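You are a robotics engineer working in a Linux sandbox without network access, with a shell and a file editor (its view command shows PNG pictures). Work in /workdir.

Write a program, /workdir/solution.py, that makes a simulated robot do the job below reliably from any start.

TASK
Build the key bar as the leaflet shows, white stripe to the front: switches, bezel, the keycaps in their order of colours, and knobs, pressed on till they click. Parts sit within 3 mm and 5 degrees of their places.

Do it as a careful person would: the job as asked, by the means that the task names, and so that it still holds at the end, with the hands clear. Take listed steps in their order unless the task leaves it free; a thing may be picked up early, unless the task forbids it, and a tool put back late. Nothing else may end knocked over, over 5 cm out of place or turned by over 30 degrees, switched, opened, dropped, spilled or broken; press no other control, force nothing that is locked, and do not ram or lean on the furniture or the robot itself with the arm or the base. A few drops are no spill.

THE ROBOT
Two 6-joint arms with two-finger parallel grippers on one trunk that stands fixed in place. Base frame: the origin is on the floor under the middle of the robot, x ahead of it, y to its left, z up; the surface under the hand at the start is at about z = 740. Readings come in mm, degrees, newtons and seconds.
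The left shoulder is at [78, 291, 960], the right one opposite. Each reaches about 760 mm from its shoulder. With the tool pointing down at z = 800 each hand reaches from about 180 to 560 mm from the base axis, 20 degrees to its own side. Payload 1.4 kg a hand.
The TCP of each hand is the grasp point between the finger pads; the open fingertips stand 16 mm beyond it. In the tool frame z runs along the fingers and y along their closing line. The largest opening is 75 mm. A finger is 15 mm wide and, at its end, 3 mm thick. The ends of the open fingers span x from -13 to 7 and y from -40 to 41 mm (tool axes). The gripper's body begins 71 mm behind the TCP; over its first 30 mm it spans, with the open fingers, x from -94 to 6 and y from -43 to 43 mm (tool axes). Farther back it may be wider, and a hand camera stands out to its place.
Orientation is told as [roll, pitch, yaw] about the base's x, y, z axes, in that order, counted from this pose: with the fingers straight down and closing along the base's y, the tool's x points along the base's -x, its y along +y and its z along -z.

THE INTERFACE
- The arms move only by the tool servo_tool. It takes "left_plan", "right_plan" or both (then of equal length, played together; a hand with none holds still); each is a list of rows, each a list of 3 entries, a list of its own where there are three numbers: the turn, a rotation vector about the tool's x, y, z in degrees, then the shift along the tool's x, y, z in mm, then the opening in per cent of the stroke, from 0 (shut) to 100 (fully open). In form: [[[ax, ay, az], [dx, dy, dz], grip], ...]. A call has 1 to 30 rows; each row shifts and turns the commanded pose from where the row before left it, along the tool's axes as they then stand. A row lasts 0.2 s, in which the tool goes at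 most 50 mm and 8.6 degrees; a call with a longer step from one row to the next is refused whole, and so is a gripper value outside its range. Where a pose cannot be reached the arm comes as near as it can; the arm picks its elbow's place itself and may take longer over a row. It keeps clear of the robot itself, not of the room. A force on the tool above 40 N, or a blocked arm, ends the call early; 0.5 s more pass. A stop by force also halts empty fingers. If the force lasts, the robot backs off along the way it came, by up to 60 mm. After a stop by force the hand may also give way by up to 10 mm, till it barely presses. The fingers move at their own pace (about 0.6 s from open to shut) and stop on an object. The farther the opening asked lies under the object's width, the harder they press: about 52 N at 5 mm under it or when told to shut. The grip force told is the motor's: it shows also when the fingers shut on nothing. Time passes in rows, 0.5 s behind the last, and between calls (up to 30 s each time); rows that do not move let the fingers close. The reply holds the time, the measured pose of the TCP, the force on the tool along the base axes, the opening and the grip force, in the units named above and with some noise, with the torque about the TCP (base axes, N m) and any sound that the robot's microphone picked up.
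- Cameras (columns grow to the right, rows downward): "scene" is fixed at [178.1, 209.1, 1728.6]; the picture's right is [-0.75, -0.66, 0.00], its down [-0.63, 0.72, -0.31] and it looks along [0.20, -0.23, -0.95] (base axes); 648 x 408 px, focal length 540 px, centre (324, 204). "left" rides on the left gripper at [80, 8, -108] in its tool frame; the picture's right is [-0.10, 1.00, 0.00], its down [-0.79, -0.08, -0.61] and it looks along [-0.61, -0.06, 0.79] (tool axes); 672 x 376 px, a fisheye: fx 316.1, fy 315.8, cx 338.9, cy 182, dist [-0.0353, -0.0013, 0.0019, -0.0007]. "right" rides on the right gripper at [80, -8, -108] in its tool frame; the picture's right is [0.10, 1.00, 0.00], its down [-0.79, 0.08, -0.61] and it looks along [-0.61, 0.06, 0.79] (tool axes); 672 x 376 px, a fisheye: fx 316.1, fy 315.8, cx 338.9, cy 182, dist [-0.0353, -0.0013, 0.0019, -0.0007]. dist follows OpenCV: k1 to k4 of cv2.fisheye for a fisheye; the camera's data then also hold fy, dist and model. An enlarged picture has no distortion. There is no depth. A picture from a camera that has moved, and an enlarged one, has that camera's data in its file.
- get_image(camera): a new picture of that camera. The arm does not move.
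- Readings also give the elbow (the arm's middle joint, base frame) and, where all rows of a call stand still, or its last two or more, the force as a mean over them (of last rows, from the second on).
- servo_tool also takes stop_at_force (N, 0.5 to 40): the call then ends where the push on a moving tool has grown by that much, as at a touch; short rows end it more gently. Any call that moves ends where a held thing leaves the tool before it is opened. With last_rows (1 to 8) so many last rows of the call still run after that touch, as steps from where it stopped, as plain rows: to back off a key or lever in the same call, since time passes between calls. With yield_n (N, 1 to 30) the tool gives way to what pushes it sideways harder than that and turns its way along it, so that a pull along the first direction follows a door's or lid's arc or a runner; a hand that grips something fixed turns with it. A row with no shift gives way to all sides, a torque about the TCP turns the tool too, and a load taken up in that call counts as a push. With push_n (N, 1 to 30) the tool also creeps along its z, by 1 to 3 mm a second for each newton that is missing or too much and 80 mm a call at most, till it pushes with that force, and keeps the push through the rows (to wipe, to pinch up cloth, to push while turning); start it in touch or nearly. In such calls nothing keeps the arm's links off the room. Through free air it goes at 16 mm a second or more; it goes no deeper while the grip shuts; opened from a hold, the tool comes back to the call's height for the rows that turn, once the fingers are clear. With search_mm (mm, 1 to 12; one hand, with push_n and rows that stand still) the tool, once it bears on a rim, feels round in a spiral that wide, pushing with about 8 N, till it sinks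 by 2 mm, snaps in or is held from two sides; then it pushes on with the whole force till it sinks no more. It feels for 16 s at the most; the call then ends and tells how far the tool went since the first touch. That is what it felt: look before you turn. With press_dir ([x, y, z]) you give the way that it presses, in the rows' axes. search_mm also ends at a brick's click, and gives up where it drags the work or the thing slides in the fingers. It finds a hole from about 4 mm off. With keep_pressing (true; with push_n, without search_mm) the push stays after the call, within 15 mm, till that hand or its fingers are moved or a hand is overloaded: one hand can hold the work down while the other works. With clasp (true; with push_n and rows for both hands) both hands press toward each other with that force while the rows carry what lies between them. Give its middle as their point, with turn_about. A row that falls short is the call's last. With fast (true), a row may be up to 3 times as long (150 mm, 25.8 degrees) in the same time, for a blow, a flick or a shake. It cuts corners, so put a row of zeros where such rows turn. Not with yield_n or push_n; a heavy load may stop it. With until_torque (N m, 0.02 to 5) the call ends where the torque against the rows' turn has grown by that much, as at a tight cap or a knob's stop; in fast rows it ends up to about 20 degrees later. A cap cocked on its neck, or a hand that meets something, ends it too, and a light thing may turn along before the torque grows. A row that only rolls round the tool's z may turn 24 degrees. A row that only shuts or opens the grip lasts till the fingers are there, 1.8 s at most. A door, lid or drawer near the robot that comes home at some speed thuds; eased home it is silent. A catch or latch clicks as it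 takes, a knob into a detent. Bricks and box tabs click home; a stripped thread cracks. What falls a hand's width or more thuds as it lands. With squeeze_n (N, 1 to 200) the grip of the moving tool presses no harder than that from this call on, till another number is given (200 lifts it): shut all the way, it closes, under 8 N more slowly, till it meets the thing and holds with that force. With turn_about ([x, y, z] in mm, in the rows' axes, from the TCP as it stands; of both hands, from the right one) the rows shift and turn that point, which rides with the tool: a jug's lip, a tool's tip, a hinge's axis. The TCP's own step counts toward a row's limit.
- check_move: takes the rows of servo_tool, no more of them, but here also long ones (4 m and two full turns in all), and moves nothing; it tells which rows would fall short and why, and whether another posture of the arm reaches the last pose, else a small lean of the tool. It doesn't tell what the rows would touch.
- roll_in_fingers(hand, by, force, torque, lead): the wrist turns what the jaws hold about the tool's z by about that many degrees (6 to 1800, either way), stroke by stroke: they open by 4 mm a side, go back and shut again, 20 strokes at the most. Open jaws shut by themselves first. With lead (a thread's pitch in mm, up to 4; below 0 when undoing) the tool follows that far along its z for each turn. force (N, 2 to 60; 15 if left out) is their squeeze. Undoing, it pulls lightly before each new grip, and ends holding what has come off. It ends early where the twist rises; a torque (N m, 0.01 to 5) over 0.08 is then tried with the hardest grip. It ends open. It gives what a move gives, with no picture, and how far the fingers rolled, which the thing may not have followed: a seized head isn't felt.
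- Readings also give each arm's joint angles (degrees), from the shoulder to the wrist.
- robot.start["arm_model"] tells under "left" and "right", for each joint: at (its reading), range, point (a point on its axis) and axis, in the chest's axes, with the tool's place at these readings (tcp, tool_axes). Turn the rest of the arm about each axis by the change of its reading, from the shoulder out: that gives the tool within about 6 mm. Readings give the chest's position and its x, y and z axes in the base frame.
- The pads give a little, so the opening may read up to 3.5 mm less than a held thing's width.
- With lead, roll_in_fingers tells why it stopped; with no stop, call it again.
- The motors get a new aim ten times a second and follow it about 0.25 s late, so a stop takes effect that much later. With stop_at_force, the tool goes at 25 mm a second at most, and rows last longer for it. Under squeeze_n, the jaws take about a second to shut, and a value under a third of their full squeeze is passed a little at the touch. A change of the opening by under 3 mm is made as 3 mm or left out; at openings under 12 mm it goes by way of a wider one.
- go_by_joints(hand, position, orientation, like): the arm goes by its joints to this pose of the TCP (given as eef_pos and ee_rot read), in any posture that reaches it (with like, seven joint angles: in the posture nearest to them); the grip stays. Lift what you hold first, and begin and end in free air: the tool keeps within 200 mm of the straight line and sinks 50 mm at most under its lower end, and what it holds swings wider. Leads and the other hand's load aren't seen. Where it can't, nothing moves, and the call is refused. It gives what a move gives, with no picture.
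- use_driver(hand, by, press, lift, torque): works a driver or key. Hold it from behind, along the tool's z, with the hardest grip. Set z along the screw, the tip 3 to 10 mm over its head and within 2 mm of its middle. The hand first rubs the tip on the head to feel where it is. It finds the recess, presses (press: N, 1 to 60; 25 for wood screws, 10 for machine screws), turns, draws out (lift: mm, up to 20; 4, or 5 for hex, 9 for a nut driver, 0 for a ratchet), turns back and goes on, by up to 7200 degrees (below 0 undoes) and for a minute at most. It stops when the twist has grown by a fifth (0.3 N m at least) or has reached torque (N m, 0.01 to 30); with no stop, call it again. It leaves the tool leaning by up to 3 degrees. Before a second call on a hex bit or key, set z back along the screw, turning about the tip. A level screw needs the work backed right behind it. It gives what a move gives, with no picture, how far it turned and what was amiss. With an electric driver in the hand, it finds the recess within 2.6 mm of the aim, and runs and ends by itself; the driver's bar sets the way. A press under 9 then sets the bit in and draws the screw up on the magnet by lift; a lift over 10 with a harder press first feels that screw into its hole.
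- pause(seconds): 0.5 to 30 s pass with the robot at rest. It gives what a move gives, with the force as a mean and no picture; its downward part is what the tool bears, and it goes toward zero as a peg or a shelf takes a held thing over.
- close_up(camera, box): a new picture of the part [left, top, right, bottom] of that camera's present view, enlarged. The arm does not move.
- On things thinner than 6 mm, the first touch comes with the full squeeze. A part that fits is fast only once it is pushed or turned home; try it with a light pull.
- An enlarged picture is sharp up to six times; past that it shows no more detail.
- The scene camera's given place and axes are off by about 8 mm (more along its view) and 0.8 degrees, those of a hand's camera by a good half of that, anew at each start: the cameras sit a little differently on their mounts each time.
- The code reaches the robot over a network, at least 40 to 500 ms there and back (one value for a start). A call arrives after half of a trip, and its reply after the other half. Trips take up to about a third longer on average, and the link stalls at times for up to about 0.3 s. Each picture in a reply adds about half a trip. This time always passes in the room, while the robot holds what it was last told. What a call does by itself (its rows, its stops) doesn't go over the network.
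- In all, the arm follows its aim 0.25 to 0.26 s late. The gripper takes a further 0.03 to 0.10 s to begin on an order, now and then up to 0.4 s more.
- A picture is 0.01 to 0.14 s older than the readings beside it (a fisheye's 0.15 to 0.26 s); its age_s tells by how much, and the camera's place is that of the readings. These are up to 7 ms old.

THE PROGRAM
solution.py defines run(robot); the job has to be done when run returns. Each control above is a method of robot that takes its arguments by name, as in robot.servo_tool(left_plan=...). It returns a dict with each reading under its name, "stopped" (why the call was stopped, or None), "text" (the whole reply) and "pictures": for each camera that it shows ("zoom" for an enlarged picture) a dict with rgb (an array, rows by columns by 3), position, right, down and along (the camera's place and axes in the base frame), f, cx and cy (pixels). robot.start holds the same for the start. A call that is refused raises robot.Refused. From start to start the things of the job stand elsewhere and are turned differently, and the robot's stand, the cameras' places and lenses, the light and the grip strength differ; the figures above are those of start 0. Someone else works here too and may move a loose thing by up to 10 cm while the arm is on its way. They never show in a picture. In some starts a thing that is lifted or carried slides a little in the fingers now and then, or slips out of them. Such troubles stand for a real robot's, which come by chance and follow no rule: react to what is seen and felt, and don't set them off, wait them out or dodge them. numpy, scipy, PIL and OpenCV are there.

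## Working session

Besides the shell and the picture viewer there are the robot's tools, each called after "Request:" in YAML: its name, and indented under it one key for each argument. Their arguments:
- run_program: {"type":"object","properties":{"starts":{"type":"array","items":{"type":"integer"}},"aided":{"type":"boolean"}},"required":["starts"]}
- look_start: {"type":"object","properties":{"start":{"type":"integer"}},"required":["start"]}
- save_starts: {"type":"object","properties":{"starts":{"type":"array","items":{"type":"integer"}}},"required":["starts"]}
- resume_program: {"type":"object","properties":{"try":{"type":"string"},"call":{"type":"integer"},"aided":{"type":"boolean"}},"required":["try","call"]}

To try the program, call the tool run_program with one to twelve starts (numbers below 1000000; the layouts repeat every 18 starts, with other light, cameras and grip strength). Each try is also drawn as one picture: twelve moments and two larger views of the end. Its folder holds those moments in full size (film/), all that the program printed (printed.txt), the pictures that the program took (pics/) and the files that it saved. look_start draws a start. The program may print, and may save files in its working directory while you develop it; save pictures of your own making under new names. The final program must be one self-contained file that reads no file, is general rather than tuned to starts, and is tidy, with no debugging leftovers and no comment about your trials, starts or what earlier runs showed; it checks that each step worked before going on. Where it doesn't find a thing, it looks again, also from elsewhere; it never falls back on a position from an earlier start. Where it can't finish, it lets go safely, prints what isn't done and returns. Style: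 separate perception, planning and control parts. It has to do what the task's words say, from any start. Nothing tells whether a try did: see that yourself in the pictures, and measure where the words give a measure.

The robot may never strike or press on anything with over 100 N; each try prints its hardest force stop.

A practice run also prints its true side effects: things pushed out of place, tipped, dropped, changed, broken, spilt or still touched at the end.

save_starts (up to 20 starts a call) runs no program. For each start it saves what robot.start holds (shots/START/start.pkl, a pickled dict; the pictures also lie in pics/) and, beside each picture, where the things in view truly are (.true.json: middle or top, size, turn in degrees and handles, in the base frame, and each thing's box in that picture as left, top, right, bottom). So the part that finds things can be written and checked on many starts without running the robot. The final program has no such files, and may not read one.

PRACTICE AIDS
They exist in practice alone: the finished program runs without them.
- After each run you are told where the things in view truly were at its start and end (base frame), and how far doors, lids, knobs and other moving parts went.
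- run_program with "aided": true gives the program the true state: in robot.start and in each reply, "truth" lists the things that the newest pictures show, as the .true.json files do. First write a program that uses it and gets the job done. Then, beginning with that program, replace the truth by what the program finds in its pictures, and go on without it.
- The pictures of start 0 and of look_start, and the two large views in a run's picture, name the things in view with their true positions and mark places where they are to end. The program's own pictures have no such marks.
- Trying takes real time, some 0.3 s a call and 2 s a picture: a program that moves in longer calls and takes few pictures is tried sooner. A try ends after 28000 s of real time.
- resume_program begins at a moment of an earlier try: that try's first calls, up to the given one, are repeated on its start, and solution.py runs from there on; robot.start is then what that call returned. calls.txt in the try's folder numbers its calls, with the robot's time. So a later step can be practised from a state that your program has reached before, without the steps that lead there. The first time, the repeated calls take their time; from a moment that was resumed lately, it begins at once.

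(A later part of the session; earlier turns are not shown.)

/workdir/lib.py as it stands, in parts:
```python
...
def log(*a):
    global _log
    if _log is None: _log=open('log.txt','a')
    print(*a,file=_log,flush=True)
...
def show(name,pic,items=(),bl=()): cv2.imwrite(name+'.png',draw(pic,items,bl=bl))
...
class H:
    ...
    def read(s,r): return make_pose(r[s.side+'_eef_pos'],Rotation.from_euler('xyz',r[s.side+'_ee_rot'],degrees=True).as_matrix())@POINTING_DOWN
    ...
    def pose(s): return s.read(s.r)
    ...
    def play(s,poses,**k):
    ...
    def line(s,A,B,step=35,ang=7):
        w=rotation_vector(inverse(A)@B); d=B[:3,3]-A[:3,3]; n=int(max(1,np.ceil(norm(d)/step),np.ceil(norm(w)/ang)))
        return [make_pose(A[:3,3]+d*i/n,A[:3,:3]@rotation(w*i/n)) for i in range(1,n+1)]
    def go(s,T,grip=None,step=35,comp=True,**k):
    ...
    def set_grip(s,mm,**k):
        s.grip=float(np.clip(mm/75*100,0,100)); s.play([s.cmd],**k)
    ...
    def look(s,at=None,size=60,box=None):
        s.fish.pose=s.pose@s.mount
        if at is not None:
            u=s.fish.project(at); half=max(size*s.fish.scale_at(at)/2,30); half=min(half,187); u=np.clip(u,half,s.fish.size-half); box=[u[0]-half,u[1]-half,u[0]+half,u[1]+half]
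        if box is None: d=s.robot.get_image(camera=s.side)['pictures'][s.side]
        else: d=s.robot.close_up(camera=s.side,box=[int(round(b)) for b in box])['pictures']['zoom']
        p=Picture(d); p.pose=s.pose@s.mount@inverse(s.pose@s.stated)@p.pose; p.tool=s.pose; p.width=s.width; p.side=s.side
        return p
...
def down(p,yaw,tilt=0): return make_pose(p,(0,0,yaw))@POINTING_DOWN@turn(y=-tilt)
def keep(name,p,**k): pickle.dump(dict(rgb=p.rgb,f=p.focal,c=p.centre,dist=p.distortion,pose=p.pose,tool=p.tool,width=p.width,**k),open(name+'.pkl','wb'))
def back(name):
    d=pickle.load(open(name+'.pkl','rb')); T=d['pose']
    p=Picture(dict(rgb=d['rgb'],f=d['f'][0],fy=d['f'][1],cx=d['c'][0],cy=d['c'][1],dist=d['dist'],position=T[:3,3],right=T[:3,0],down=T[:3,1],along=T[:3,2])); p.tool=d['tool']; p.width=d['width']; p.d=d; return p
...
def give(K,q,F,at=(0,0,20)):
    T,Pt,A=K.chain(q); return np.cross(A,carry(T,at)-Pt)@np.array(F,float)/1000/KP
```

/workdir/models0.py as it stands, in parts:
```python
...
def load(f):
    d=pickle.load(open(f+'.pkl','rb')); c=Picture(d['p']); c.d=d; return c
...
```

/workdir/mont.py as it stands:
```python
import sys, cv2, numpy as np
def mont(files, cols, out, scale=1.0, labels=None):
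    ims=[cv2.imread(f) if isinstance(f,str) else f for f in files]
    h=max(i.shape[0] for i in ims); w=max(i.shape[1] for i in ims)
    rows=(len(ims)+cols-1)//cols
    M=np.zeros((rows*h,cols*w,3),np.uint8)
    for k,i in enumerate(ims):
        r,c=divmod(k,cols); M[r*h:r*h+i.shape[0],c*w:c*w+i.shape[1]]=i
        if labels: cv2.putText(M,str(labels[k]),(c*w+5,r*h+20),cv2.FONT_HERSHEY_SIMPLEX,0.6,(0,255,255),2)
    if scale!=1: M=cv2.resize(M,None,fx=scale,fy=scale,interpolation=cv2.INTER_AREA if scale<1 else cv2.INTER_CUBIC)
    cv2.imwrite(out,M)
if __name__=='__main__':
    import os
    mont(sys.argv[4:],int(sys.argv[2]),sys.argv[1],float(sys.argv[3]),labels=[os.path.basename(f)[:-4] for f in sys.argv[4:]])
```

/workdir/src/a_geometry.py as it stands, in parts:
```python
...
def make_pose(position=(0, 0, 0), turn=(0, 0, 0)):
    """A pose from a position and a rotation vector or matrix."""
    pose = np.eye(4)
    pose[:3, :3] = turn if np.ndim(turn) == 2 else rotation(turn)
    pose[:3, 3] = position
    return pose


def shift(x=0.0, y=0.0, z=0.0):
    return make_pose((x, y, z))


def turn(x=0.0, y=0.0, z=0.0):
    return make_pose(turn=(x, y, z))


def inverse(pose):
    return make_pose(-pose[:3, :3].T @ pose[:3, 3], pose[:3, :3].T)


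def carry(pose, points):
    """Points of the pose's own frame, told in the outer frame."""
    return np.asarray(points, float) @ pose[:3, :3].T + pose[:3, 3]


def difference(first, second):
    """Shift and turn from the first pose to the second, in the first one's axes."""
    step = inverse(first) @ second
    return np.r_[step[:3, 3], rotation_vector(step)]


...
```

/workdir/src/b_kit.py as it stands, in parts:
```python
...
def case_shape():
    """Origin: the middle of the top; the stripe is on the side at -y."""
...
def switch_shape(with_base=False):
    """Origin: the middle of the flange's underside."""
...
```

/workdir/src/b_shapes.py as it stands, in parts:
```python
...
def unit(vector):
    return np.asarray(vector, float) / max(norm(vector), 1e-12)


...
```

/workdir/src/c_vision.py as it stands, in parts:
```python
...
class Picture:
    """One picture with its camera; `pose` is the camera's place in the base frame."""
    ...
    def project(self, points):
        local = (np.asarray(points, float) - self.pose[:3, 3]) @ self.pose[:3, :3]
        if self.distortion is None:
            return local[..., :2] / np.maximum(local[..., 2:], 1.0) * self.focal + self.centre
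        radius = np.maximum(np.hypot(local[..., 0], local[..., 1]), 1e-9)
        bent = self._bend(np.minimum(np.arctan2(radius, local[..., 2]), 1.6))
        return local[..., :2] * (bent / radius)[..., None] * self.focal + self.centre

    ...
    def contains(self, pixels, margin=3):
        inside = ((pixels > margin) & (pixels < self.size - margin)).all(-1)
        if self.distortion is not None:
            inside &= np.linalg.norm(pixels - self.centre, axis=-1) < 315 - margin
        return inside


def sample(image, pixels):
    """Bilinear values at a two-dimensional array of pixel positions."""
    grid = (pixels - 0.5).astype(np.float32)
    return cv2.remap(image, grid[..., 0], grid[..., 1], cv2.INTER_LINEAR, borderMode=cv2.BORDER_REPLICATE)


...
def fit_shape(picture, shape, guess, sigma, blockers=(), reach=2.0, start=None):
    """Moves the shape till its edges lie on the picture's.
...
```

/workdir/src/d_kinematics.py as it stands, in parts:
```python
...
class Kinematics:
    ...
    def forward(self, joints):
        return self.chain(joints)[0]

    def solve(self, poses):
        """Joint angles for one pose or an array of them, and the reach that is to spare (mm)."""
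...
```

```bash
cd /workdir; d=$(ls -d runs/* | tail -1); grep -E "PECK|\['" $d/log.txt | sed 's/  */ /g'
```

```text
PECK 0 [ 0.06 -0.07] rel [2.19 1.45 5.3 0.85 0.55 0.18] onplate [2.21 1.64] hand [1.84 1.61 5.59] F [-2. 0.1 5.6] z 784.5
PECK 1 [0.32 0.05] rel [2.19 0.8 5.34 0.56 0.06 0.4 ] onplate [2.22 1.01] hand [2.25 0.58 5.59] F [ 0.2 -1.8 6. ] z 784.6
PECK 2 [-0.27 0.18] rel [-0.79 1.89 5.16 0.71 0.22 0.26] onplate [-0.78 1.99] hand [-0.92 2.07 5.09] F [ 0.5 -1.7 5.5] z 784.4
PECK 3 [0.65 0.47] rel [ 0.11 -0.02 1.45 0.11 0.53 0.49] onplate [-0.12 -2.21] hand [0.24 0.31 1.58] F [-0.6 0.3 2.8] z 781.0
PECK 4 [-0.35 -0.63] rel [0.04 0.1 1.27 0.02 0.38 0.47] onplate [-0.21 -2.19] hand [0.03 0.11 1.09] F [-0.4 0.6 4.7] z 780.7
PECK 5 [-0.31 0.02] rel [ 2.13 -0.95 5.31 -0.13 -0.05 0.08] onplate [ 2.15 -0.76] hand [ 1.74 -0.8 5.54] F [ 0.2 -1.7 6.8] z 784.8
PECK 6 [-1.16 -0.11] rel [ 0.67 -1.43 4.82 -0.13 0.05 0.35] onplate [ 0.66 -1.54] hand [ 0.52 -1.46 4.84] F [ 1. -3.7 7.5] z 784.6
PECK 7 [-0.62 -0.37] rel [-0.03 -1.16 4.94 0.2 -0.19 0.48] onplate [-0.03 -1.2 ] hand [-0.42 -1.23 5.03] F [ 1.5 -2. 6.8] z 784.6
PECK 8 [-0.27 -0.16] rel [-1.99 0.48 4.98 0.74 0.45 0.38] onplate [-1.99 0.46] hand [-2.22 0.45 4.91] F [ 1.7 -0.9 8.5] z 784.0
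PECK 9 [0.21 0.52] rel [-0.07 0.16 1.31 0.22 0.27 0.06] onplate [-0.34 -2.13] hand [-0.1 0.08 1.25] F [-0.5 0.5 7.8] z 780.6
PECK 10 [-0.06 0.68] rel [-0.06 0.21 1.32 0.05 0.3 0.13] onplate [-0.33 -2.07] hand [-0.07 0.16 1.21] F [ 1.1 -1.2 5.6] z 780.7
PECK 11 [-0.33 0.18] rel [ 1.87 -1.31 5.09 -0.15 -0.18 0.27] onplate [ 1.88 -1.25] hand [ 1.67 -1.2 5.24] F [ 0.6 -1.8 5.8] z 784.7
PECK 12 [0.45 0.05] rel [ 2.41 -2. 4.98 -0.26 -0. 0.4 ] onplate [ 2.41 -2.01] hand [ 2.09 -1.89 4.95] F [ 0.9 -2. 6.2] z 784.5
PECK 13 [-0.37 -0.46] rel [ 1.13 -0.98 4.92 0.46 -0.05 0.31] onplate [ 1.13 -1.03] hand [ 0.81 -0.9 4.96] F [ 1.3 -2.5 7.8] z 784.2
PECK 14 [-0.23 0.11] rel [-4.12 0.92 5.04 1.05 0.95 0.44] onplate [-4.12 0.94] hand [-4.54 0.93 5.02] F [-0.5 -0.6 5.8] z 784.0
PECK 15 [-0.5 -0.1] rel [-1.69 2.51 5.24 0.98 0.45 0.31] onplate [-1.68 2.66] hand [-1.91 2.55 5.5 ] F [-0.2 -0.2 5.6] z 784.4
PECK 16 [-0.08 0.27] rel [-1.46 0.22 4.95 0.71 0.33 0.33] onplate [-1.46 0.19] hand [-1.49 0.53 5.04] F [-1.2 0.1 4.6] z 784.2
PECK 17 [0.11 0.18] rel [-0.06 0.21 1.34 0.09 0.41 0.23] onplate [-0.32 -2.05] hand [-0.17 0.53 1.37] F [-0.7 -1.3 4.6] z 780.8
PECK 18 [-0.33 -0.06] rel [-0.07 -0.07 1.47 -0.01 0.72 0.16] onplate [-0.31 -2.24] hand [-0.33 -0.16 1.34] F [ 0.2 -1.4 3.2] z 780.8
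PECK 19 [0.39 0.75] rel [-0.85 2.79 5.21 0.61 0.23 0.12] onplate [-0.84 2.92] hand [-0.98 2.82 5.35] F [ 1.3 -1.3 7.2] z 784.6
PECK 20 [-0.63 0.76] rel [-0.04 -0.03 1.31 0.03 0.65 0.49] onplate [-0.27 -2.3 ] hand [-0.19 0.18 1.3 ] F [ 2.3 -2.9 5. ] z 780.5
PECK 21 [0.67 0.39] rel [ 1.82 -1.54 4.94 -0.49 -0.08 0.4 ] onplate [ 1.82 -1.57] hand [ 1.65 -1.57 4.91] F [-0.6 -2.3 5.6] z 784.8
PECK 22 [ 0.13 -0.16] rel [ 1.44 -3.32 5.11 -0.02 -0.03 0.09] onplate [ 1.45 -3.25] hand [ 1.83 -3.14 4.79] F [ 2.2 -2.2 7.5] z 784.4
PECK 23 [0.73 0.98] rel [-1.29 2.44 5.24 1.27 0.25 0.32] onplate [-1.27 2.6 ] hand [-1.18 2.42 5.37] F [-0.1 1.1 3.6] z 784.3
PECK 24 [0.9 0.66] rel [0.78 2.19 5.22 1.14 0.34 0.44] onplate [0.8 2.33] hand [0.36 2.12 5.36] F [-0.5 0.3 4.1] z 784.3
PECK 25 [ 0.18 -0.6 ] rel [-0.04 0.09 1.37 0.04 0.46 0.24] onplate [-0.29 -2.15] hand [0.06 0.13 1.36] F [-0.6 -0.7 5.3] z 780.7
PECK 26 [-0. 0.33] rel [-1.2 2. 5.38 0.47 0.47 0.27] onplate [-1.18 2.24] hand [-1.4 2.13 5.51] F [ 1.5 -2.8 6.4] z 784.8
PECK 27 [-0.64 0.2 ] rel [-0.06 -1.33 5.11 -0.18 0.06 -0. ] onplate [-0.05 -1.27] hand [-0.04 -0.94 5.31] F [-0.1 -0.4 5.9] z 784.5
PECK 28 [0.21 0.35] rel [ 2.76 -0.74 5.35 -0.15 -0.14 0.27] onplate [ 2.79 -0.53] hand [ 2.51 -0.42 5.24] F [ 1.9 -2.4 7.4] z 784.5
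PECK 29 [-0.59 -0.33] rel [ 0.54 -2.02 4.89 -0.14 0.02 0.38] onplate [ 0.53 -2.08] hand [ 0.13 -2.08 5.1 ] F [ 0.2 -2.4 6.1] z 784.7
PECK 30 [-0.22 -0.58] rel [ 1.96 -1.89 5. -0.21 0.05 0.32] onplate [ 1.96 -1.9 ] hand [ 1.64 -2.02 4.95] F [-0.3 -1.3 5.7] z 784.6
PECK 31 [ 0.87 -0.25] rel [ 1.53 -1.56 5.01 0.14 -0. 0.21] onplate [ 1.53 -1.55] hand [ 1.17 -1.74 5.12] F [ 1. -2.3 6.1] z 784.6
PECK 32 [ 0.16 -0.13] rel [ 1.49 -0.96 5.01 0.53 -0.04 0.43] onplate [ 1.49 -0.96] hand [ 1.22 -1.18 4.95] F [ 1.4 -2.4 7.7] z 784.4
PECK 33 [0.79 0.66] rel [-1.98 3.35 4.99 1.21 0.36 0.15] onplate [-1.98 3.35] hand [-1.94 3.45 5.15] F [-1.3 -1.1 4.8] z 784.3
PECK 34 [ 0.32 -1.1 ] rel [0. 0.42 1.88 0.51 0.8 0.47] onplate [-0.19 -1.55] hand [-0.04 0.67 2.11] F [ 3.4 -1.1 3.8] z 780.9
PECK 35 [0.03 0.34] rel [-2.29 2.28 5.04 1.03 0.5 0.48] onplate [-2.29 2.31] hand [-2.33 2.2 4.98] F [-1.7 1. 2.9] z 784.2
PECK 36 [ 0.5 -0.31] rel [ 0.94 -1.38 5.05 0.13 0.43 0.14] onplate [ 0.94 -1.35] hand [ 0.67 -1.52 5.06] F [-3.6 1.7 4.7] z 784.5
PECK 37 [ 0.91 -0.66] rel [0.03 0.51 1.1 0.42 0.43 0.56] onplate [-0.22 -1.93] hand [-0.09 0.76 1.1 ] F [-0.9 0.9 3.8] z 780.5
PECK 38 [-0.33 0.47] rel [-1.91 2.33 5.13 0.78 0.09 0.25] onplate [-1.9 2.42] hand [-2.15 2.43 5.44] F [-0.1 -0.5 6.4] z 784.4
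PECK 39 [0.02 1. ] rel [0.16 0.37 1.36 0.27 0.36 0.52] onplate [-0.08 -1.9 ] hand [-0.16 0.29 1.31] F [-0.4 0.8 1.1] z 780.8
```

```bash
cd /workdir
cat > solution.py <<'E'
exec(open('/workdir/lib.py').read())
def run(robot):
    sh={'r':robot.start}; L=H(robot,'left',sh); R=H(robot,'right',sh); K=L.K
    S=pickle.load(open('/workdir/state.pkl','rb')); L.mount=S['mount']; R.mount=S['rm']; L.grip=0
    d=back('/workdir/runs/013_start0/p39').d; case=d['case']; held=inverse(L.pose)@d['sw']
    SWB=switch_shape(True); CS=case_shape(); seat=shift(SOCKETS[3])@turn(z=-90)
    q=L.q; up=K.solve(shift(z=10)@L.pose)[0]-q
    L.cmd=K.forward(q+np.array([0,.6,0.1,-.4,0,0])+give(K,q,(0,0,-3)))
    def measure(name,size,sig):
        nonlocal case,held
        p=L.look((case@seat@shift(y=-size/8))[:3,3],size); f=fit_shape(p,switch_shape(),case@seat@shift(z=.5),[1,1,1,1,1,1],L.own,reach=1); now=f.pose
        bl=L.own+[(SWB,now)]; g=fit_shape(p,CS,case,sig,bl,reach=2.5); case=g.pose; show(name,p,[(CS,case),(SWB,now)],L.own); keep(name,p,case=case,sw=now)
        log('rel',difference(case@seat,now),'in hand',difference(held,inverse(L.pose)@now))
    for f in (8,12,16,20,25):
        L.play([K.forward(q+give(K,q,(0,0,-f)))]*3); measure(f'f{f}',70,[1,1,1,.1,.1,.2])
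    L.play([K.forward(q+give(K,q,(0,0,-f))) for f in (12,0)]); L.set_grip(26); L.go(shift(z=40)@L.pose,grip=100)
    measure('after',70,[3,3,3,.1,.1,.2])
    T=case@shift(-20,0,16-14)@POINTING_DOWN
    L.go(shift(z=25)@T); L.go(T,step=15); L.set_grip(0,squeeze_n=40); show('g',L.look(L.pose[:3,3],150))
    L.go(shift(z=40)@L.pose); show('h',L.look(L.pose[:3,3],150))
    D=shift(-60,10,0)@make_pose(T[:3,3],(0,0,-43))@shift(*-T[:3,3])@T
    L.go(shift(z=40)@D,step=15); L.go(D,step=10); L.set_grip(75); L.go(shift(z=100)@D); show('i',L.look(L.pose[:3,3]-(0,0,100),250))
E
```

```text
(no output)
```

Request:
resume_program:
  try: "013_start0"
  call: 84

```text
start 0: the program ran to its end; ended at 134 s after 25 calls; force stops 0; side effects: none; picture: runs/014_start0/film.png
truly, at the start (base frame, mm): key bar case middle [389.0, 25.0, 758.0], turned -47.0 degrees; wooden bezel middle [574.0, 166.0, 756.0], turned -97.0 degrees; key switch middle [377.0, 280.0, 755.0], turned -116.0 degrees; key switch middle [361.0, 248.0, 755.0], turned -116.0 degrees; key switch middle [346.0, 216.0, 755.0], turned -116.0 degrees; key switch middle [411.0, 264.0, 755.0], turned -116.0 degrees; key switch middle [395.0, 232.0, 755.0], turned -116.0 degrees; key switch middle [380.0, 199.0, 755.0], turned -116.0 degrees; red keycap middle [464.0, -169.0, 746.0], turned -122.0 degrees; orange keycap middle [317.0, -228.0, 746.0], turned 87.0 degrees; yellow keycap middle [536.0, -155.0, 746.0], turned -117.0 degrees; green keycap middle [425.0, -92.0, 746.0], turned -96.0 degrees; blue keycap middle [330.0, -147.0, 746.0], turned -76.0 degrees; white keycap middle [381.0, -238.0, 746.0], turned -57.0 degrees; black volume knob middle [597.0, -71.0, 748.0], turned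 -78.0 degrees; black volume knob middle [581.0, -190.0, 748.0], turned -119.0 degrees
truly, at the end (base frame, mm): key bar case middle [304.0, 31.0, 758.0], turned -90.0 degrees; wooden bezel middle [574.0, 166.0, 756.0], turned -97.0 degrees; key switch middle [304.0, 21.0, 764.0], turned -180.0 degrees; key switch middle [361.0, 248.0, 755.0], turned -115.0 degrees; key switch middle [346.0, 216.0, 755.0], turned -115.0 degrees; key switch middle [411.0, 264.0, 755.0], turned -115.0 degrees; key switch middle [395.0, 232.0, 755.0], turned -116.0 degrees; key switch middle [380.0, 199.0, 755.0], turned -115.0 degrees; orange keycap middle [317.0, -228.0, 746.0], turned 87.0 degrees; yellow keycap middle [536.0, -155.0, 746.0], turned -117.0 degrees; green keycap middle [425.0, -92.0, 746.0], turned -96.0 degrees; blue keycap middle [330.0, -147.0, 746.0], turned -76.0 degrees; white keycap middle [381.0, -238.0, 746.0], turned -57.0 degrees; black volume knob middle [597.0, -71.0, 748.0], turned -78.0 degrees; black volume knob middle [581.0, -190.0, 748.0], turned -119.0 degrees; switch holder middle [378.0, 240.0, 746.0], turned -115.0 degrees
```

```bash
cd /workdir; d=$(ls -d runs/* | tail -1); grep -v miss $d/log.txt | sed 's/  */ /g';python3 mont.py view/a.png 3 0.6 $d/{f8,f25,after,g,h,i}.png
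```

```text
111.1 left at [399.7 22.6 784.2] lag [ 2.23 -1.34 23.1 ] F [ 0.72 -1.03 8.91] w 13.5 
rel [-0.88 -0.79 2.76 0.47 -0.63 0.02] in hand [-1.05 -1.41 1.77 0.2 -0.68 -0.62]
112.7 left at [399.5 22.6 783.8] lag [ 3.58 -2.29 34.43] F [ 0.43 -0.53 12.9 ] w 13.5 
rel [-0.93 -0.9 2.96 0.43 -0.67 0.05] in hand [-0.99 -1.57 1.99 0.16 -0.63 -0.22]
114.3 left at [399.5 22.6 783.4] lag [ 5.37 -3.43 45.71] F [-1.14 0.46 15.91] w 13.5 
rel [-0.97 -1. 3.16 0.34 -0.61 0.03] in hand [-0.93 -1.64 2.04 0.04 -0.57 -0.22]
115.8 left at [399.1 22.6 782.8] lag [ 7.01 -4.79 56.74] F [-0.36 0.25 20.22] w 13.5 
rel [-0.93 -0.87 2.88 0.31 -0.67 0.09] in hand [-1.04 -1.16 1.9 -0.13 -0.73 -0.17]
117.4 left at [399. 22.6 782.3] lag [ 9.8 -6.76 70.69] F [-1.52 1.48 23.71] w 13.5 
rel [-0.95 -0.85 2.83 0.34 -0.73 0.06] in hand [-1.13 -1.46 1.89 -0.03 -0.58 -0.2 ]
118.8 left at [399.4 23.9 785.4] lag [-0.44 1.24 0.76] F [-1.1 -0.3 -0.5] w 13.5 
119.6 left at [399.9 23.4 785.6] lag [0.06 0.74 0.96] F [-1.74 1.49 -0.18] w 25.7 
121.1 left at [402.9 22.5 828.5] lag [ -2.69 3.81 -11.75] F [ 0.3 -0.2 0.2] w 75.1 
rel [-0.77 0.36 -0.45 0.07 1.15 -1.32] in hand [ 0.27 -4.2 -44.6 -1.14 1.26 -1.62]
122.5 left at [374.3 51.5 790.8] lag [-2.16 5.05 -7.49] F [ 2.8 -2.6 -1. ] w 75.1 
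123.7 left at [369.3 53.9 763.5] lag [-0.44 3.33 6.06] F [-0.8 0.7 0.9] w 75.1 
125.3 left {'squeeze_n': 40} at [369. 53.1 761.6] lag [-0.74 2.53 4.16] F [-0.59 0.15 1.14] w 48.1 
126.6 left at [365.6 57.5 791.5] lag [-10.47 10.05 -23.38] F [ 1. -0.6 -4.4] w 48.1 
128.9 left at [307.9 62.9 799.3] lag [ -7.9 6.65 -13.07] F [ 1.2 -1.1 -5.4] w 48.1 
130.7 left at [305.3 66.8 761.4] lag [-5.34 4.38 2.54] F [-2.1 2.7 -0.5] w 48.1 
132.1 left at [305.1 66.5 761.5] lag [-5.54 4.08 2.64] F [-0.72 0.78 -0.35] w 75.1 
133.6 left at [316.8 56.2 871.1] lag [-1.94 2.53 -7.66] F [-0.4 0.2 -1.1] w 75.1 
```

View /workdir/view/a.png

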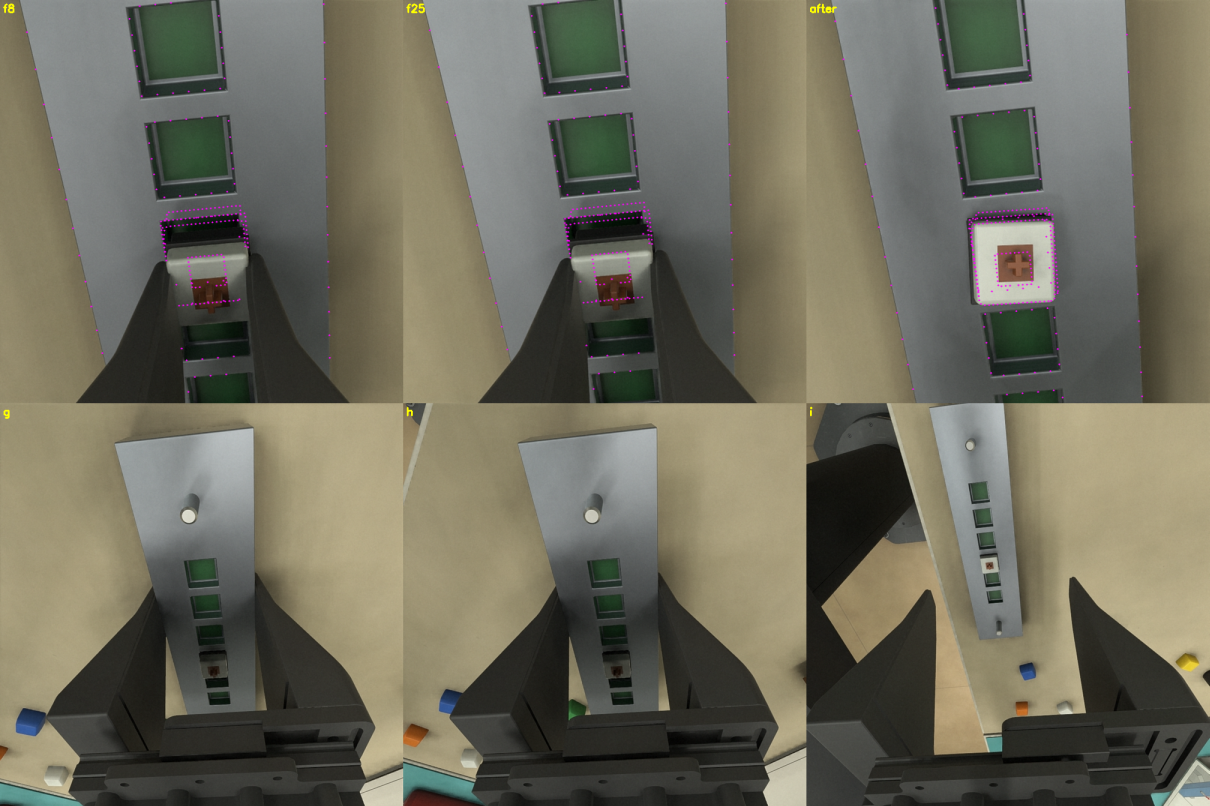

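```bash
cd /workdir
cat > solution.py <<'E'
exec(open('/workdir/lib.py').read())
def run(robot):
    sh={'r':robot.start}; L=H(robot,'left',sh); R=H(robot,'right',sh); K=L.K
    R.go(down((300,-380,950),0)); out=[]
    def path(qs,**k): L.play([K.forward(q) for q in qs],**k)
    T0=down((480,70,790),-90); L.go(shift(z=40)@T0,grip=0); L.go(T0)
    L.play(L.line(L.cmd,shift(z=-45)@T0,8)+[shift(z=-45)@T0]); T0=shift(z=L.pose[2,3]-790)@T0
    at=lambda h: K.solve(shift(z=h)@T0)[0]
    lag=np.array([0,.5,.3,-.4,0,0])
    prof=dict(v40=[16,8,0,-4],v15=[9,6,3,0,-3],v80=[24,8,-4],v8=[7.5,6,4.5,3,1.5,0,-1.5,-3],jump=[-3],ease=[8,4,2,1,0,-1,-2,-3])
    top=dict(v40=24,v15=14,v80=30,v8=12,jump=14,ease=16)
    for rep in range(2):
      for k,hs in prof.items():
        for i in range(7):
            path([at(top[k])-lag]*2+[at(h)+lag for h in [top[k]]+hs]); out.append((k,L.pose,L.force,L.q))
    pickle.dump((T0,out),open('out.pkl','wb'))
    L.go(down((400,100,900),-90,0),grip=100)
    R.go(down((400,-170,850),90,45)); p=R.look(L.pose[:3,3]+(0,0,70),330); keep('side',p,other=L.pose); show('side',p)
    L.go(down((400,100,900),0,0)); p=R.look(L.pose[:3,3]+(0,0,70),330); keep('side2',p,other=L.pose); show('side2',p)
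    R.go(down((400,-220,930),90,65)); p=R.look(L.pose[:3,3]+(0,0,70),330); keep('side3',p,other=L.pose); show('side3',p)
E
cat > t8.py <<'E'
exec(open('lib.py').read())
import glob
T0,out=pickle.load(open(sorted(glob.glob('runs/*/out.pkl'))[-1],'rb'))
r=unit(T0[:3,3]*(1,1,0)-(60,300,0)); A=np.array([r,np.cross(UP,r),UP])
for tag in dict.fromkeys(o[0] for o in out):
    d=np.array([A@(carry(o[1],[0,0,16])-carry(T0,[0,0,16])) for o in out if o[0]==tag])
    print(f'{tag:6}',d.mean(0),'sd',d.std(0),'F',np.mean([o[2][2] for o in out if o[0]==tag]).round(1),'\n   rad',d[:,0].round(1),'\n   tan',d[:,1].round(1))
E
```

```text
(no output)
```

Request:
run_program:
  starts: [0]

```text
start 0: the program ran to its end; ended at 204 s after 95 calls; force stops 0; side effects: none; picture: runs/015_start0/film.png
truly, at the start (base frame, mm): key bar case middle [389.0, 25.0, 758.0], turned -47.0 degrees; wooden bezel middle [574.0, 166.0, 756.0], turned -97.0 degrees; key switch middle [377.0, 280.0, 755.0], turned -116.0 degrees; key switch middle [361.0, 248.0, 755.0], turned -116.0 degrees; key switch middle [346.0, 216.0, 755.0], turned -116.0 degrees; key switch middle [411.0, 264.0, 755.0], turned -116.0 degrees; key switch middle [395.0, 232.0, 755.0], turned -116.0 degrees; key switch middle [380.0, 199.0, 755.0], turned -116.0 degrees; red keycap middle [464.0, -169.0, 746.0], turned -122.0 degrees; orange keycap middle [317.0, -228.0, 746.0], turned 87.0 degrees; yellow keycap middle [536.0, -155.0, 746.0], turned -117.0 degrees; green keycap middle [425.0, -92.0, 746.0], turned -96.0 degrees; blue keycap middle [330.0, -147.0, 746.0], turned -76.0 degrees; white keycap middle [381.0, -238.0, 746.0], turned -57.0 degrees; black volume knob middle [597.0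, -71.0, 748.0], turned -78.0 degrees; black volume knob middle [581.0, -190.0, 748.0], turned -119.0 degrees
truly, at the end (base frame, mm): key bar case middle [389.0, 25.0, 758.0], turned -47.0 degrees; wooden bezel middle [574.0, 166.0, 756.0], turned -97.0 degrees; key switch middle [377.0, 280.0, 755.0], turned -116.0 degrees; key switch middle [361.0, 248.0, 755.0], turned -116.0 degrees; key switch middle [346.0, 216.0, 755.0], turned -116.0 degrees; key switch middle [411.0, 264.0, 755.0], turned -116.0 degrees; key switch middle [395.0, 232.0, 755.0], turned -116.0 degrees; key switch middle [380.0, 199.0, 755.0], turned -116.0 degrees; red keycap middle [464.0, -169.0, 746.0], turned -122.0 degrees; orange keycap middle [317.0, -228.0, 746.0], turned 87.0 degrees; yellow keycap middle [536.0, -155.0, 746.0], turned -117.0 degrees; green keycap middle [425.0, -92.0, 746.0], turned -96.0 degrees; blue keycap middle [330.0, -147.0, 746.0], turned -76.0 degrees; white keycap middle [381.0, -238.0, 746.0], turned -57.0 degrees; black volume knob middle [597.0, -71.0, 748.0], turned -78.0 degrees; black volume knob middle [581.0, -190.0, 748.0], turned -119.0 degrees
```

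```bash
cd /workdir; python3 t8.py; d=$(ls -d runs/* | tail -1); python3 mont.py view/a.png 3 0.7 $d/side{,2,3}.png
```

```text
v40    [ 3.56 -0.66  0.01] sd [1.15 0.41 0.1 ] F 4.1 
   rad [2.8 2.3 2.9 1.7 2.1 3.5 3.  4.9 4.2 4.8 3.9 4.1 3.5 5.9] 
   tan [-0.8 -0.8 -1.3 -0.7  0.3 -1.2 -0.6 -0.5 -0.4 -0.7 -0.6 -0.6 -0.2 -1.2]
v15    [ 1.65 -0.07  0.22] sd [2.6  0.53 0.14] F 3.6 
   rad [ 1.9 -0.1 -1.3  2.4 -2.4 -0.5  2.2  1.5  4.2  5.1  5.1 -0.6 -0.6  6.1] 
   tan [-0.7  1.  -1.  -0.3  0.9 -0.2 -0.2 -0.  -0.6 -0.1  0.1  0.2  0.3 -0.3]
v80    [ 5.67 -0.26  0.07] sd [1.29 0.48 0.36] F 4.1 
   rad [6.  5.2 4.1 4.1 4.2 4.6 3.9 6.4 6.3 6.3 6.3 7.  8.3 6.7] 
   tan [ 0.   0.3  0.5 -0.6 -0.6 -0.4 -0.5 -0.5 -0.2  0.1  0.1 -0.2 -1.5 -0.1]
v8     [ 2.95 -0.54  0.  ] sd [1.5  0.47 0.15] F 3.6 
   rad [ 3.7  0.3  0.8  2.8  3.7 -0.   2.7  3.7  3.6  3.2  4.6  3.3  3.3  5.4] 
   tan [-0.6 -0.1 -0.1 -0.2 -0.7 -0.6 -0.5 -1.4 -0.7  0.5 -1.1 -0.4 -1.  -0.9]
jump   [ 3.32 -0.65  0.18] sd [3.24 0.74 0.28] F 3.6 
   rad [-0.8  1.3  2.3  5.4  4.9 -0.3 -1.2 -0.5  5.2  2.7  8.9  3.5  6.7  8.3] 
   tan [-0.1 -0.2 -0.2  0.4 -1.9 -0.6 -1.1  0.5 -0.1 -1.5 -1.3 -0.4 -1.4 -1.5]
ease   [ 3.25 -0.48  0.12] sd [2.44 0.26 0.16] F 3.5 
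   rad [-4.   3.4  2.9  4.1  3.7  2.6  2.4  4.6  6.2  5.5  5.   0.5  4.3  4.4] 
   tan [-0.2 -0.3  0.  -0.5 -0.6 -0.5 -0.  -0.5 -0.8 -0.7 -0.8 -0.5 -0.5 -0.8]
```

View /workdir/view/a.png

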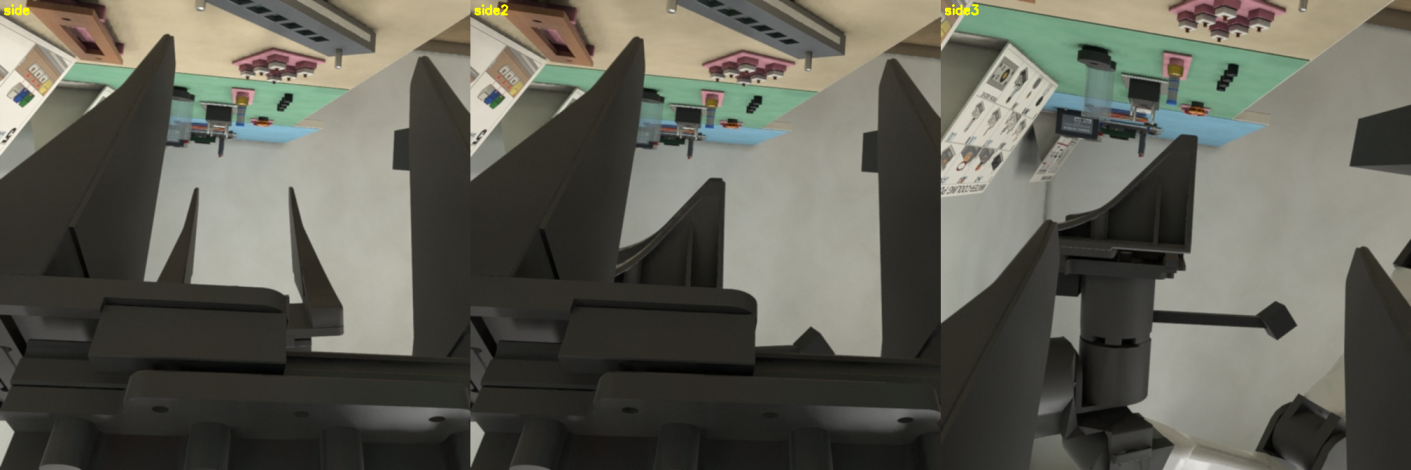

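```bash
cd /workdir
cat > t10.py <<'E'
exec(open('lib.py').read())
from mont import mont
ims=[];lab=[]
X,Y=np.meshgrid(np.arange(800,200,-1.5),np.arange(600,-600,-1.5),indexing='ij'); G=np.dstack([X,Y,np.full_like(X,745)])
for s,side in [(1,'left'),(3,'right'),(5,'left'),(7,'left'),(9,'right'),(12,'right'),(13,'left'),(16,'right')]:
    st=pickle.load(open(f'shots/{s}/start.pkl','rb')); p=Picture(st['pictures'][side]); u=p.project(G)
    o=sample(p.rgb,u)*p.contains(u)[...,None]; ims.append(o[...,::-1].copy()); lab.append(f'{s}{side}')
mont(ims,2,'view/a.png',0.85,lab)
E
python3 t10.py
```

```text
(no output)
```

View /workdir/view/a.png

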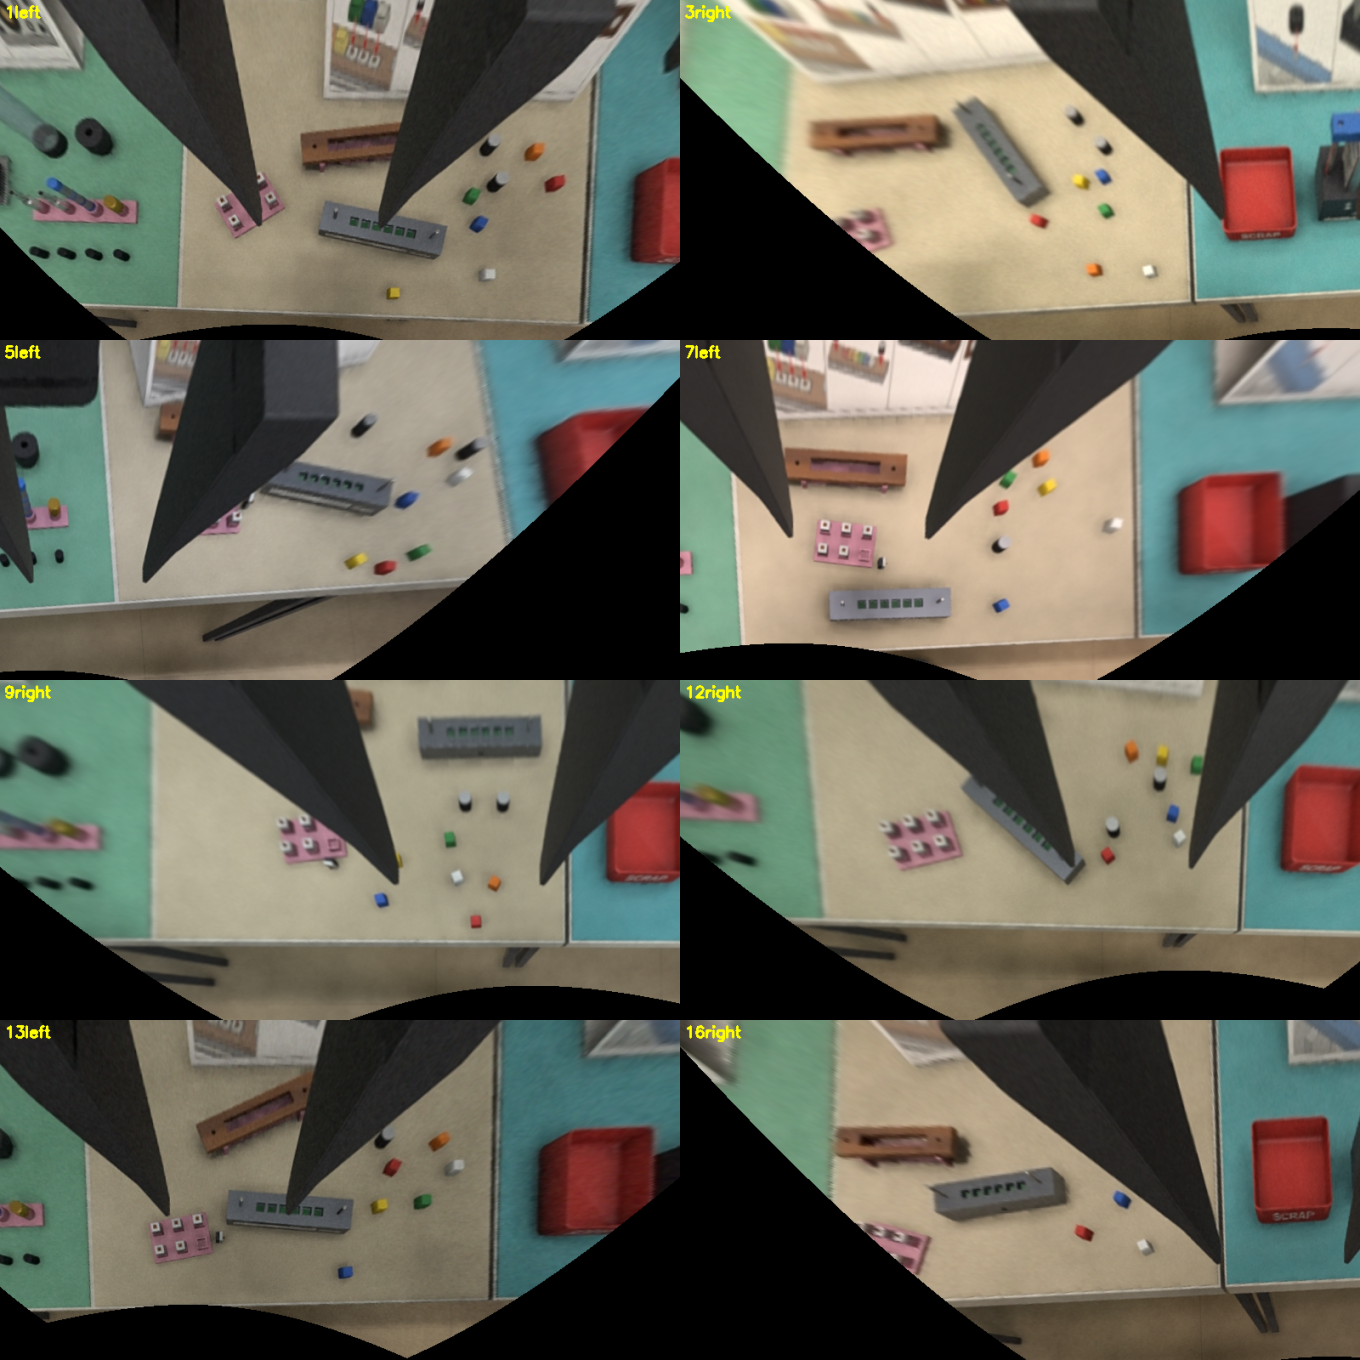

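```bash
cd /workdir; cat > t11.py <<'E'
exec(open('lib.py').read())
import json,glob
S={}
for s in range(18):
  st=pickle.load(open(f'shots/{s}/start.pkl','rb'))
  for side in('left','right'):
    p=Picture(st['pictures'][side]); X,Y=np.meshgrid(np.arange(380,600,6.),np.arange(-250,250,6.),indexing='ij'); G=np.dstack([X,Y,np.full_like(X,740)]); u=p.project(G)
    v=sample(p.rgb,u)[p.contains(u)].astype(float); v=v[v.max(1)>90]; mat=np.median(v,0); S.setdefault('matrgb',[]).append(mat)
    lg=np.log((p.rgb+8.)/(mat+8)); F=np.dstack([lg[...,0]-lg[...,1],lg[...,2]-lg[...,1],lg.mean(2)])
    S.setdefault('mat',[]).extend(sample(F.astype(np.float32),u)[p.contains(u)][::7])
    d=json.load(open(f'shots/{s}/pics/000_{side}.true.json')); d=d if isinstance(d,list) else d['things']
    for t in d:
        l,tp,r,b=t['box']; 
        if min(l,tp)<5 or r>660 or b>150 and 200<(l+r)/2<470: continue
        if 'case' in t['name'] or 'bezel' in t['name'] or 'holder' in t['name']: 
            f=F[tp:b,l:r].reshape(-1,3); f=f[(np.hypot(f[:,0],f[:,1])>0.15)&(f[:,2]>-1.1)]
            if len(f): S.setdefault(t['name'],[]).append(np.median(f,0))
        else:
            cx,cy=(l+r)//2,(tp+b)//2; S.setdefault(t['name'],[]).append(np.median(F[cy-1:cy+3,cx-2:cx+3].reshape(-1,3),0))
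for k,v in S.items(): v=np.array(v); print(f'{k:18}',len(v),*[np.percentile(v,q,axis=0) for q in (8,50,92)])
E
python3 t11.py; python3 - <<'E'
import sys; sys.path.insert(0,'/workdir')
from mont import mont
import cv2,json
ims=[]
for s in (5,7,9,13):
    d=json.load(open(f'/workdir/shots/{s}/pics/000_scene.true.json')); d=d if isinstance(d,list) else d['things']
    print(s,[(t['centre'],t['yaw'],t['tilt'],t['size']) for t in d if t['tilt']>5 or 'holder' in t['name']])
E
```

```text
5 [([512.0, 150.0, 748.0], 67.0, 78, [16.0, 16.0, 15.0])]
7 [([396.0, 242.0, 748.0], -3.0, 95, [16.0, 16.0, 15.0])]
9 [([473.0, -6.0, 748.0], 79.0, 95, [16.0, 16.0, 15.0])]
13 [([414.0, 211.0, 748.0], -92.0, 95, [16.0, 16.0, 15.0])]Traceback (most recent call last):
  File "/workdir/t11.py", line 13, in <module>
    l,tp,r,b=t['box'];
             ~^^^^^^^
KeyError: 'box'
```

```bash
cd /workdir; sed -i "s/        l,tp,r,b=t\['box'\]; /        if 'box' not in t: continue\n        l,tp,r,b=t['box']/" t11.py; python3 t11.py
```

```text
matrgb             36 [129.2 119.4  99.8] [160.5 146.  118.5] [199.8 184.6 159. ]
mat                15982 [-0.09 -0.02 -1.12] [-0.    0.   -0.02] [0.02 0.17 0.08]
key switch         173 [-0.04 -0.   -0.58] [-0.    0.12 -0.14] [0.2  0.14 0.07]
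red keycap         29 [ 0.86  0.03 -0.95] [ 0.9   0.07 -0.64] [ 0.95  0.11 -0.54]
orange keycap      25 [ 0.44 -0.69 -0.74] [ 0.47 -0.6  -0.48] [ 0.51 -0.53 -0.37]
yellow keycap      25 [ 0.07 -1.03 -0.51] [ 0.08 -0.97 -0.31] [ 0.1  -0.92 -0.15]
green keycap       28 [-0.73 -0.4  -0.96] [-0.69 -0.37 -0.63] [-0.63 -0.35 -0.52]
blue keycap        31 [-0.51  0.66 -0.8 ] [-0.47  0.69 -0.52] [-0.41  0.73 -0.4 ]
white keycap       29 [-0.08  0.1  -0.15] [-0.07  0.12  0.17] [-0.06  0.14  0.25]
black volume knob  33 [-0.08  0.09 -1.6 ] [-0.07  0.14 -0.71] [-0.04  0.16  0.06]
wooden bezel       15 [ 0.21 -0.1  -0.63] [ 0.24 -0.08 -0.56] [ 0.25 -0.02 -0.52]
key bar case       12 [-0.11  0.17 -0.57] [-0.09  0.18 -0.48] [-0.09  0.21 -0.28]
```

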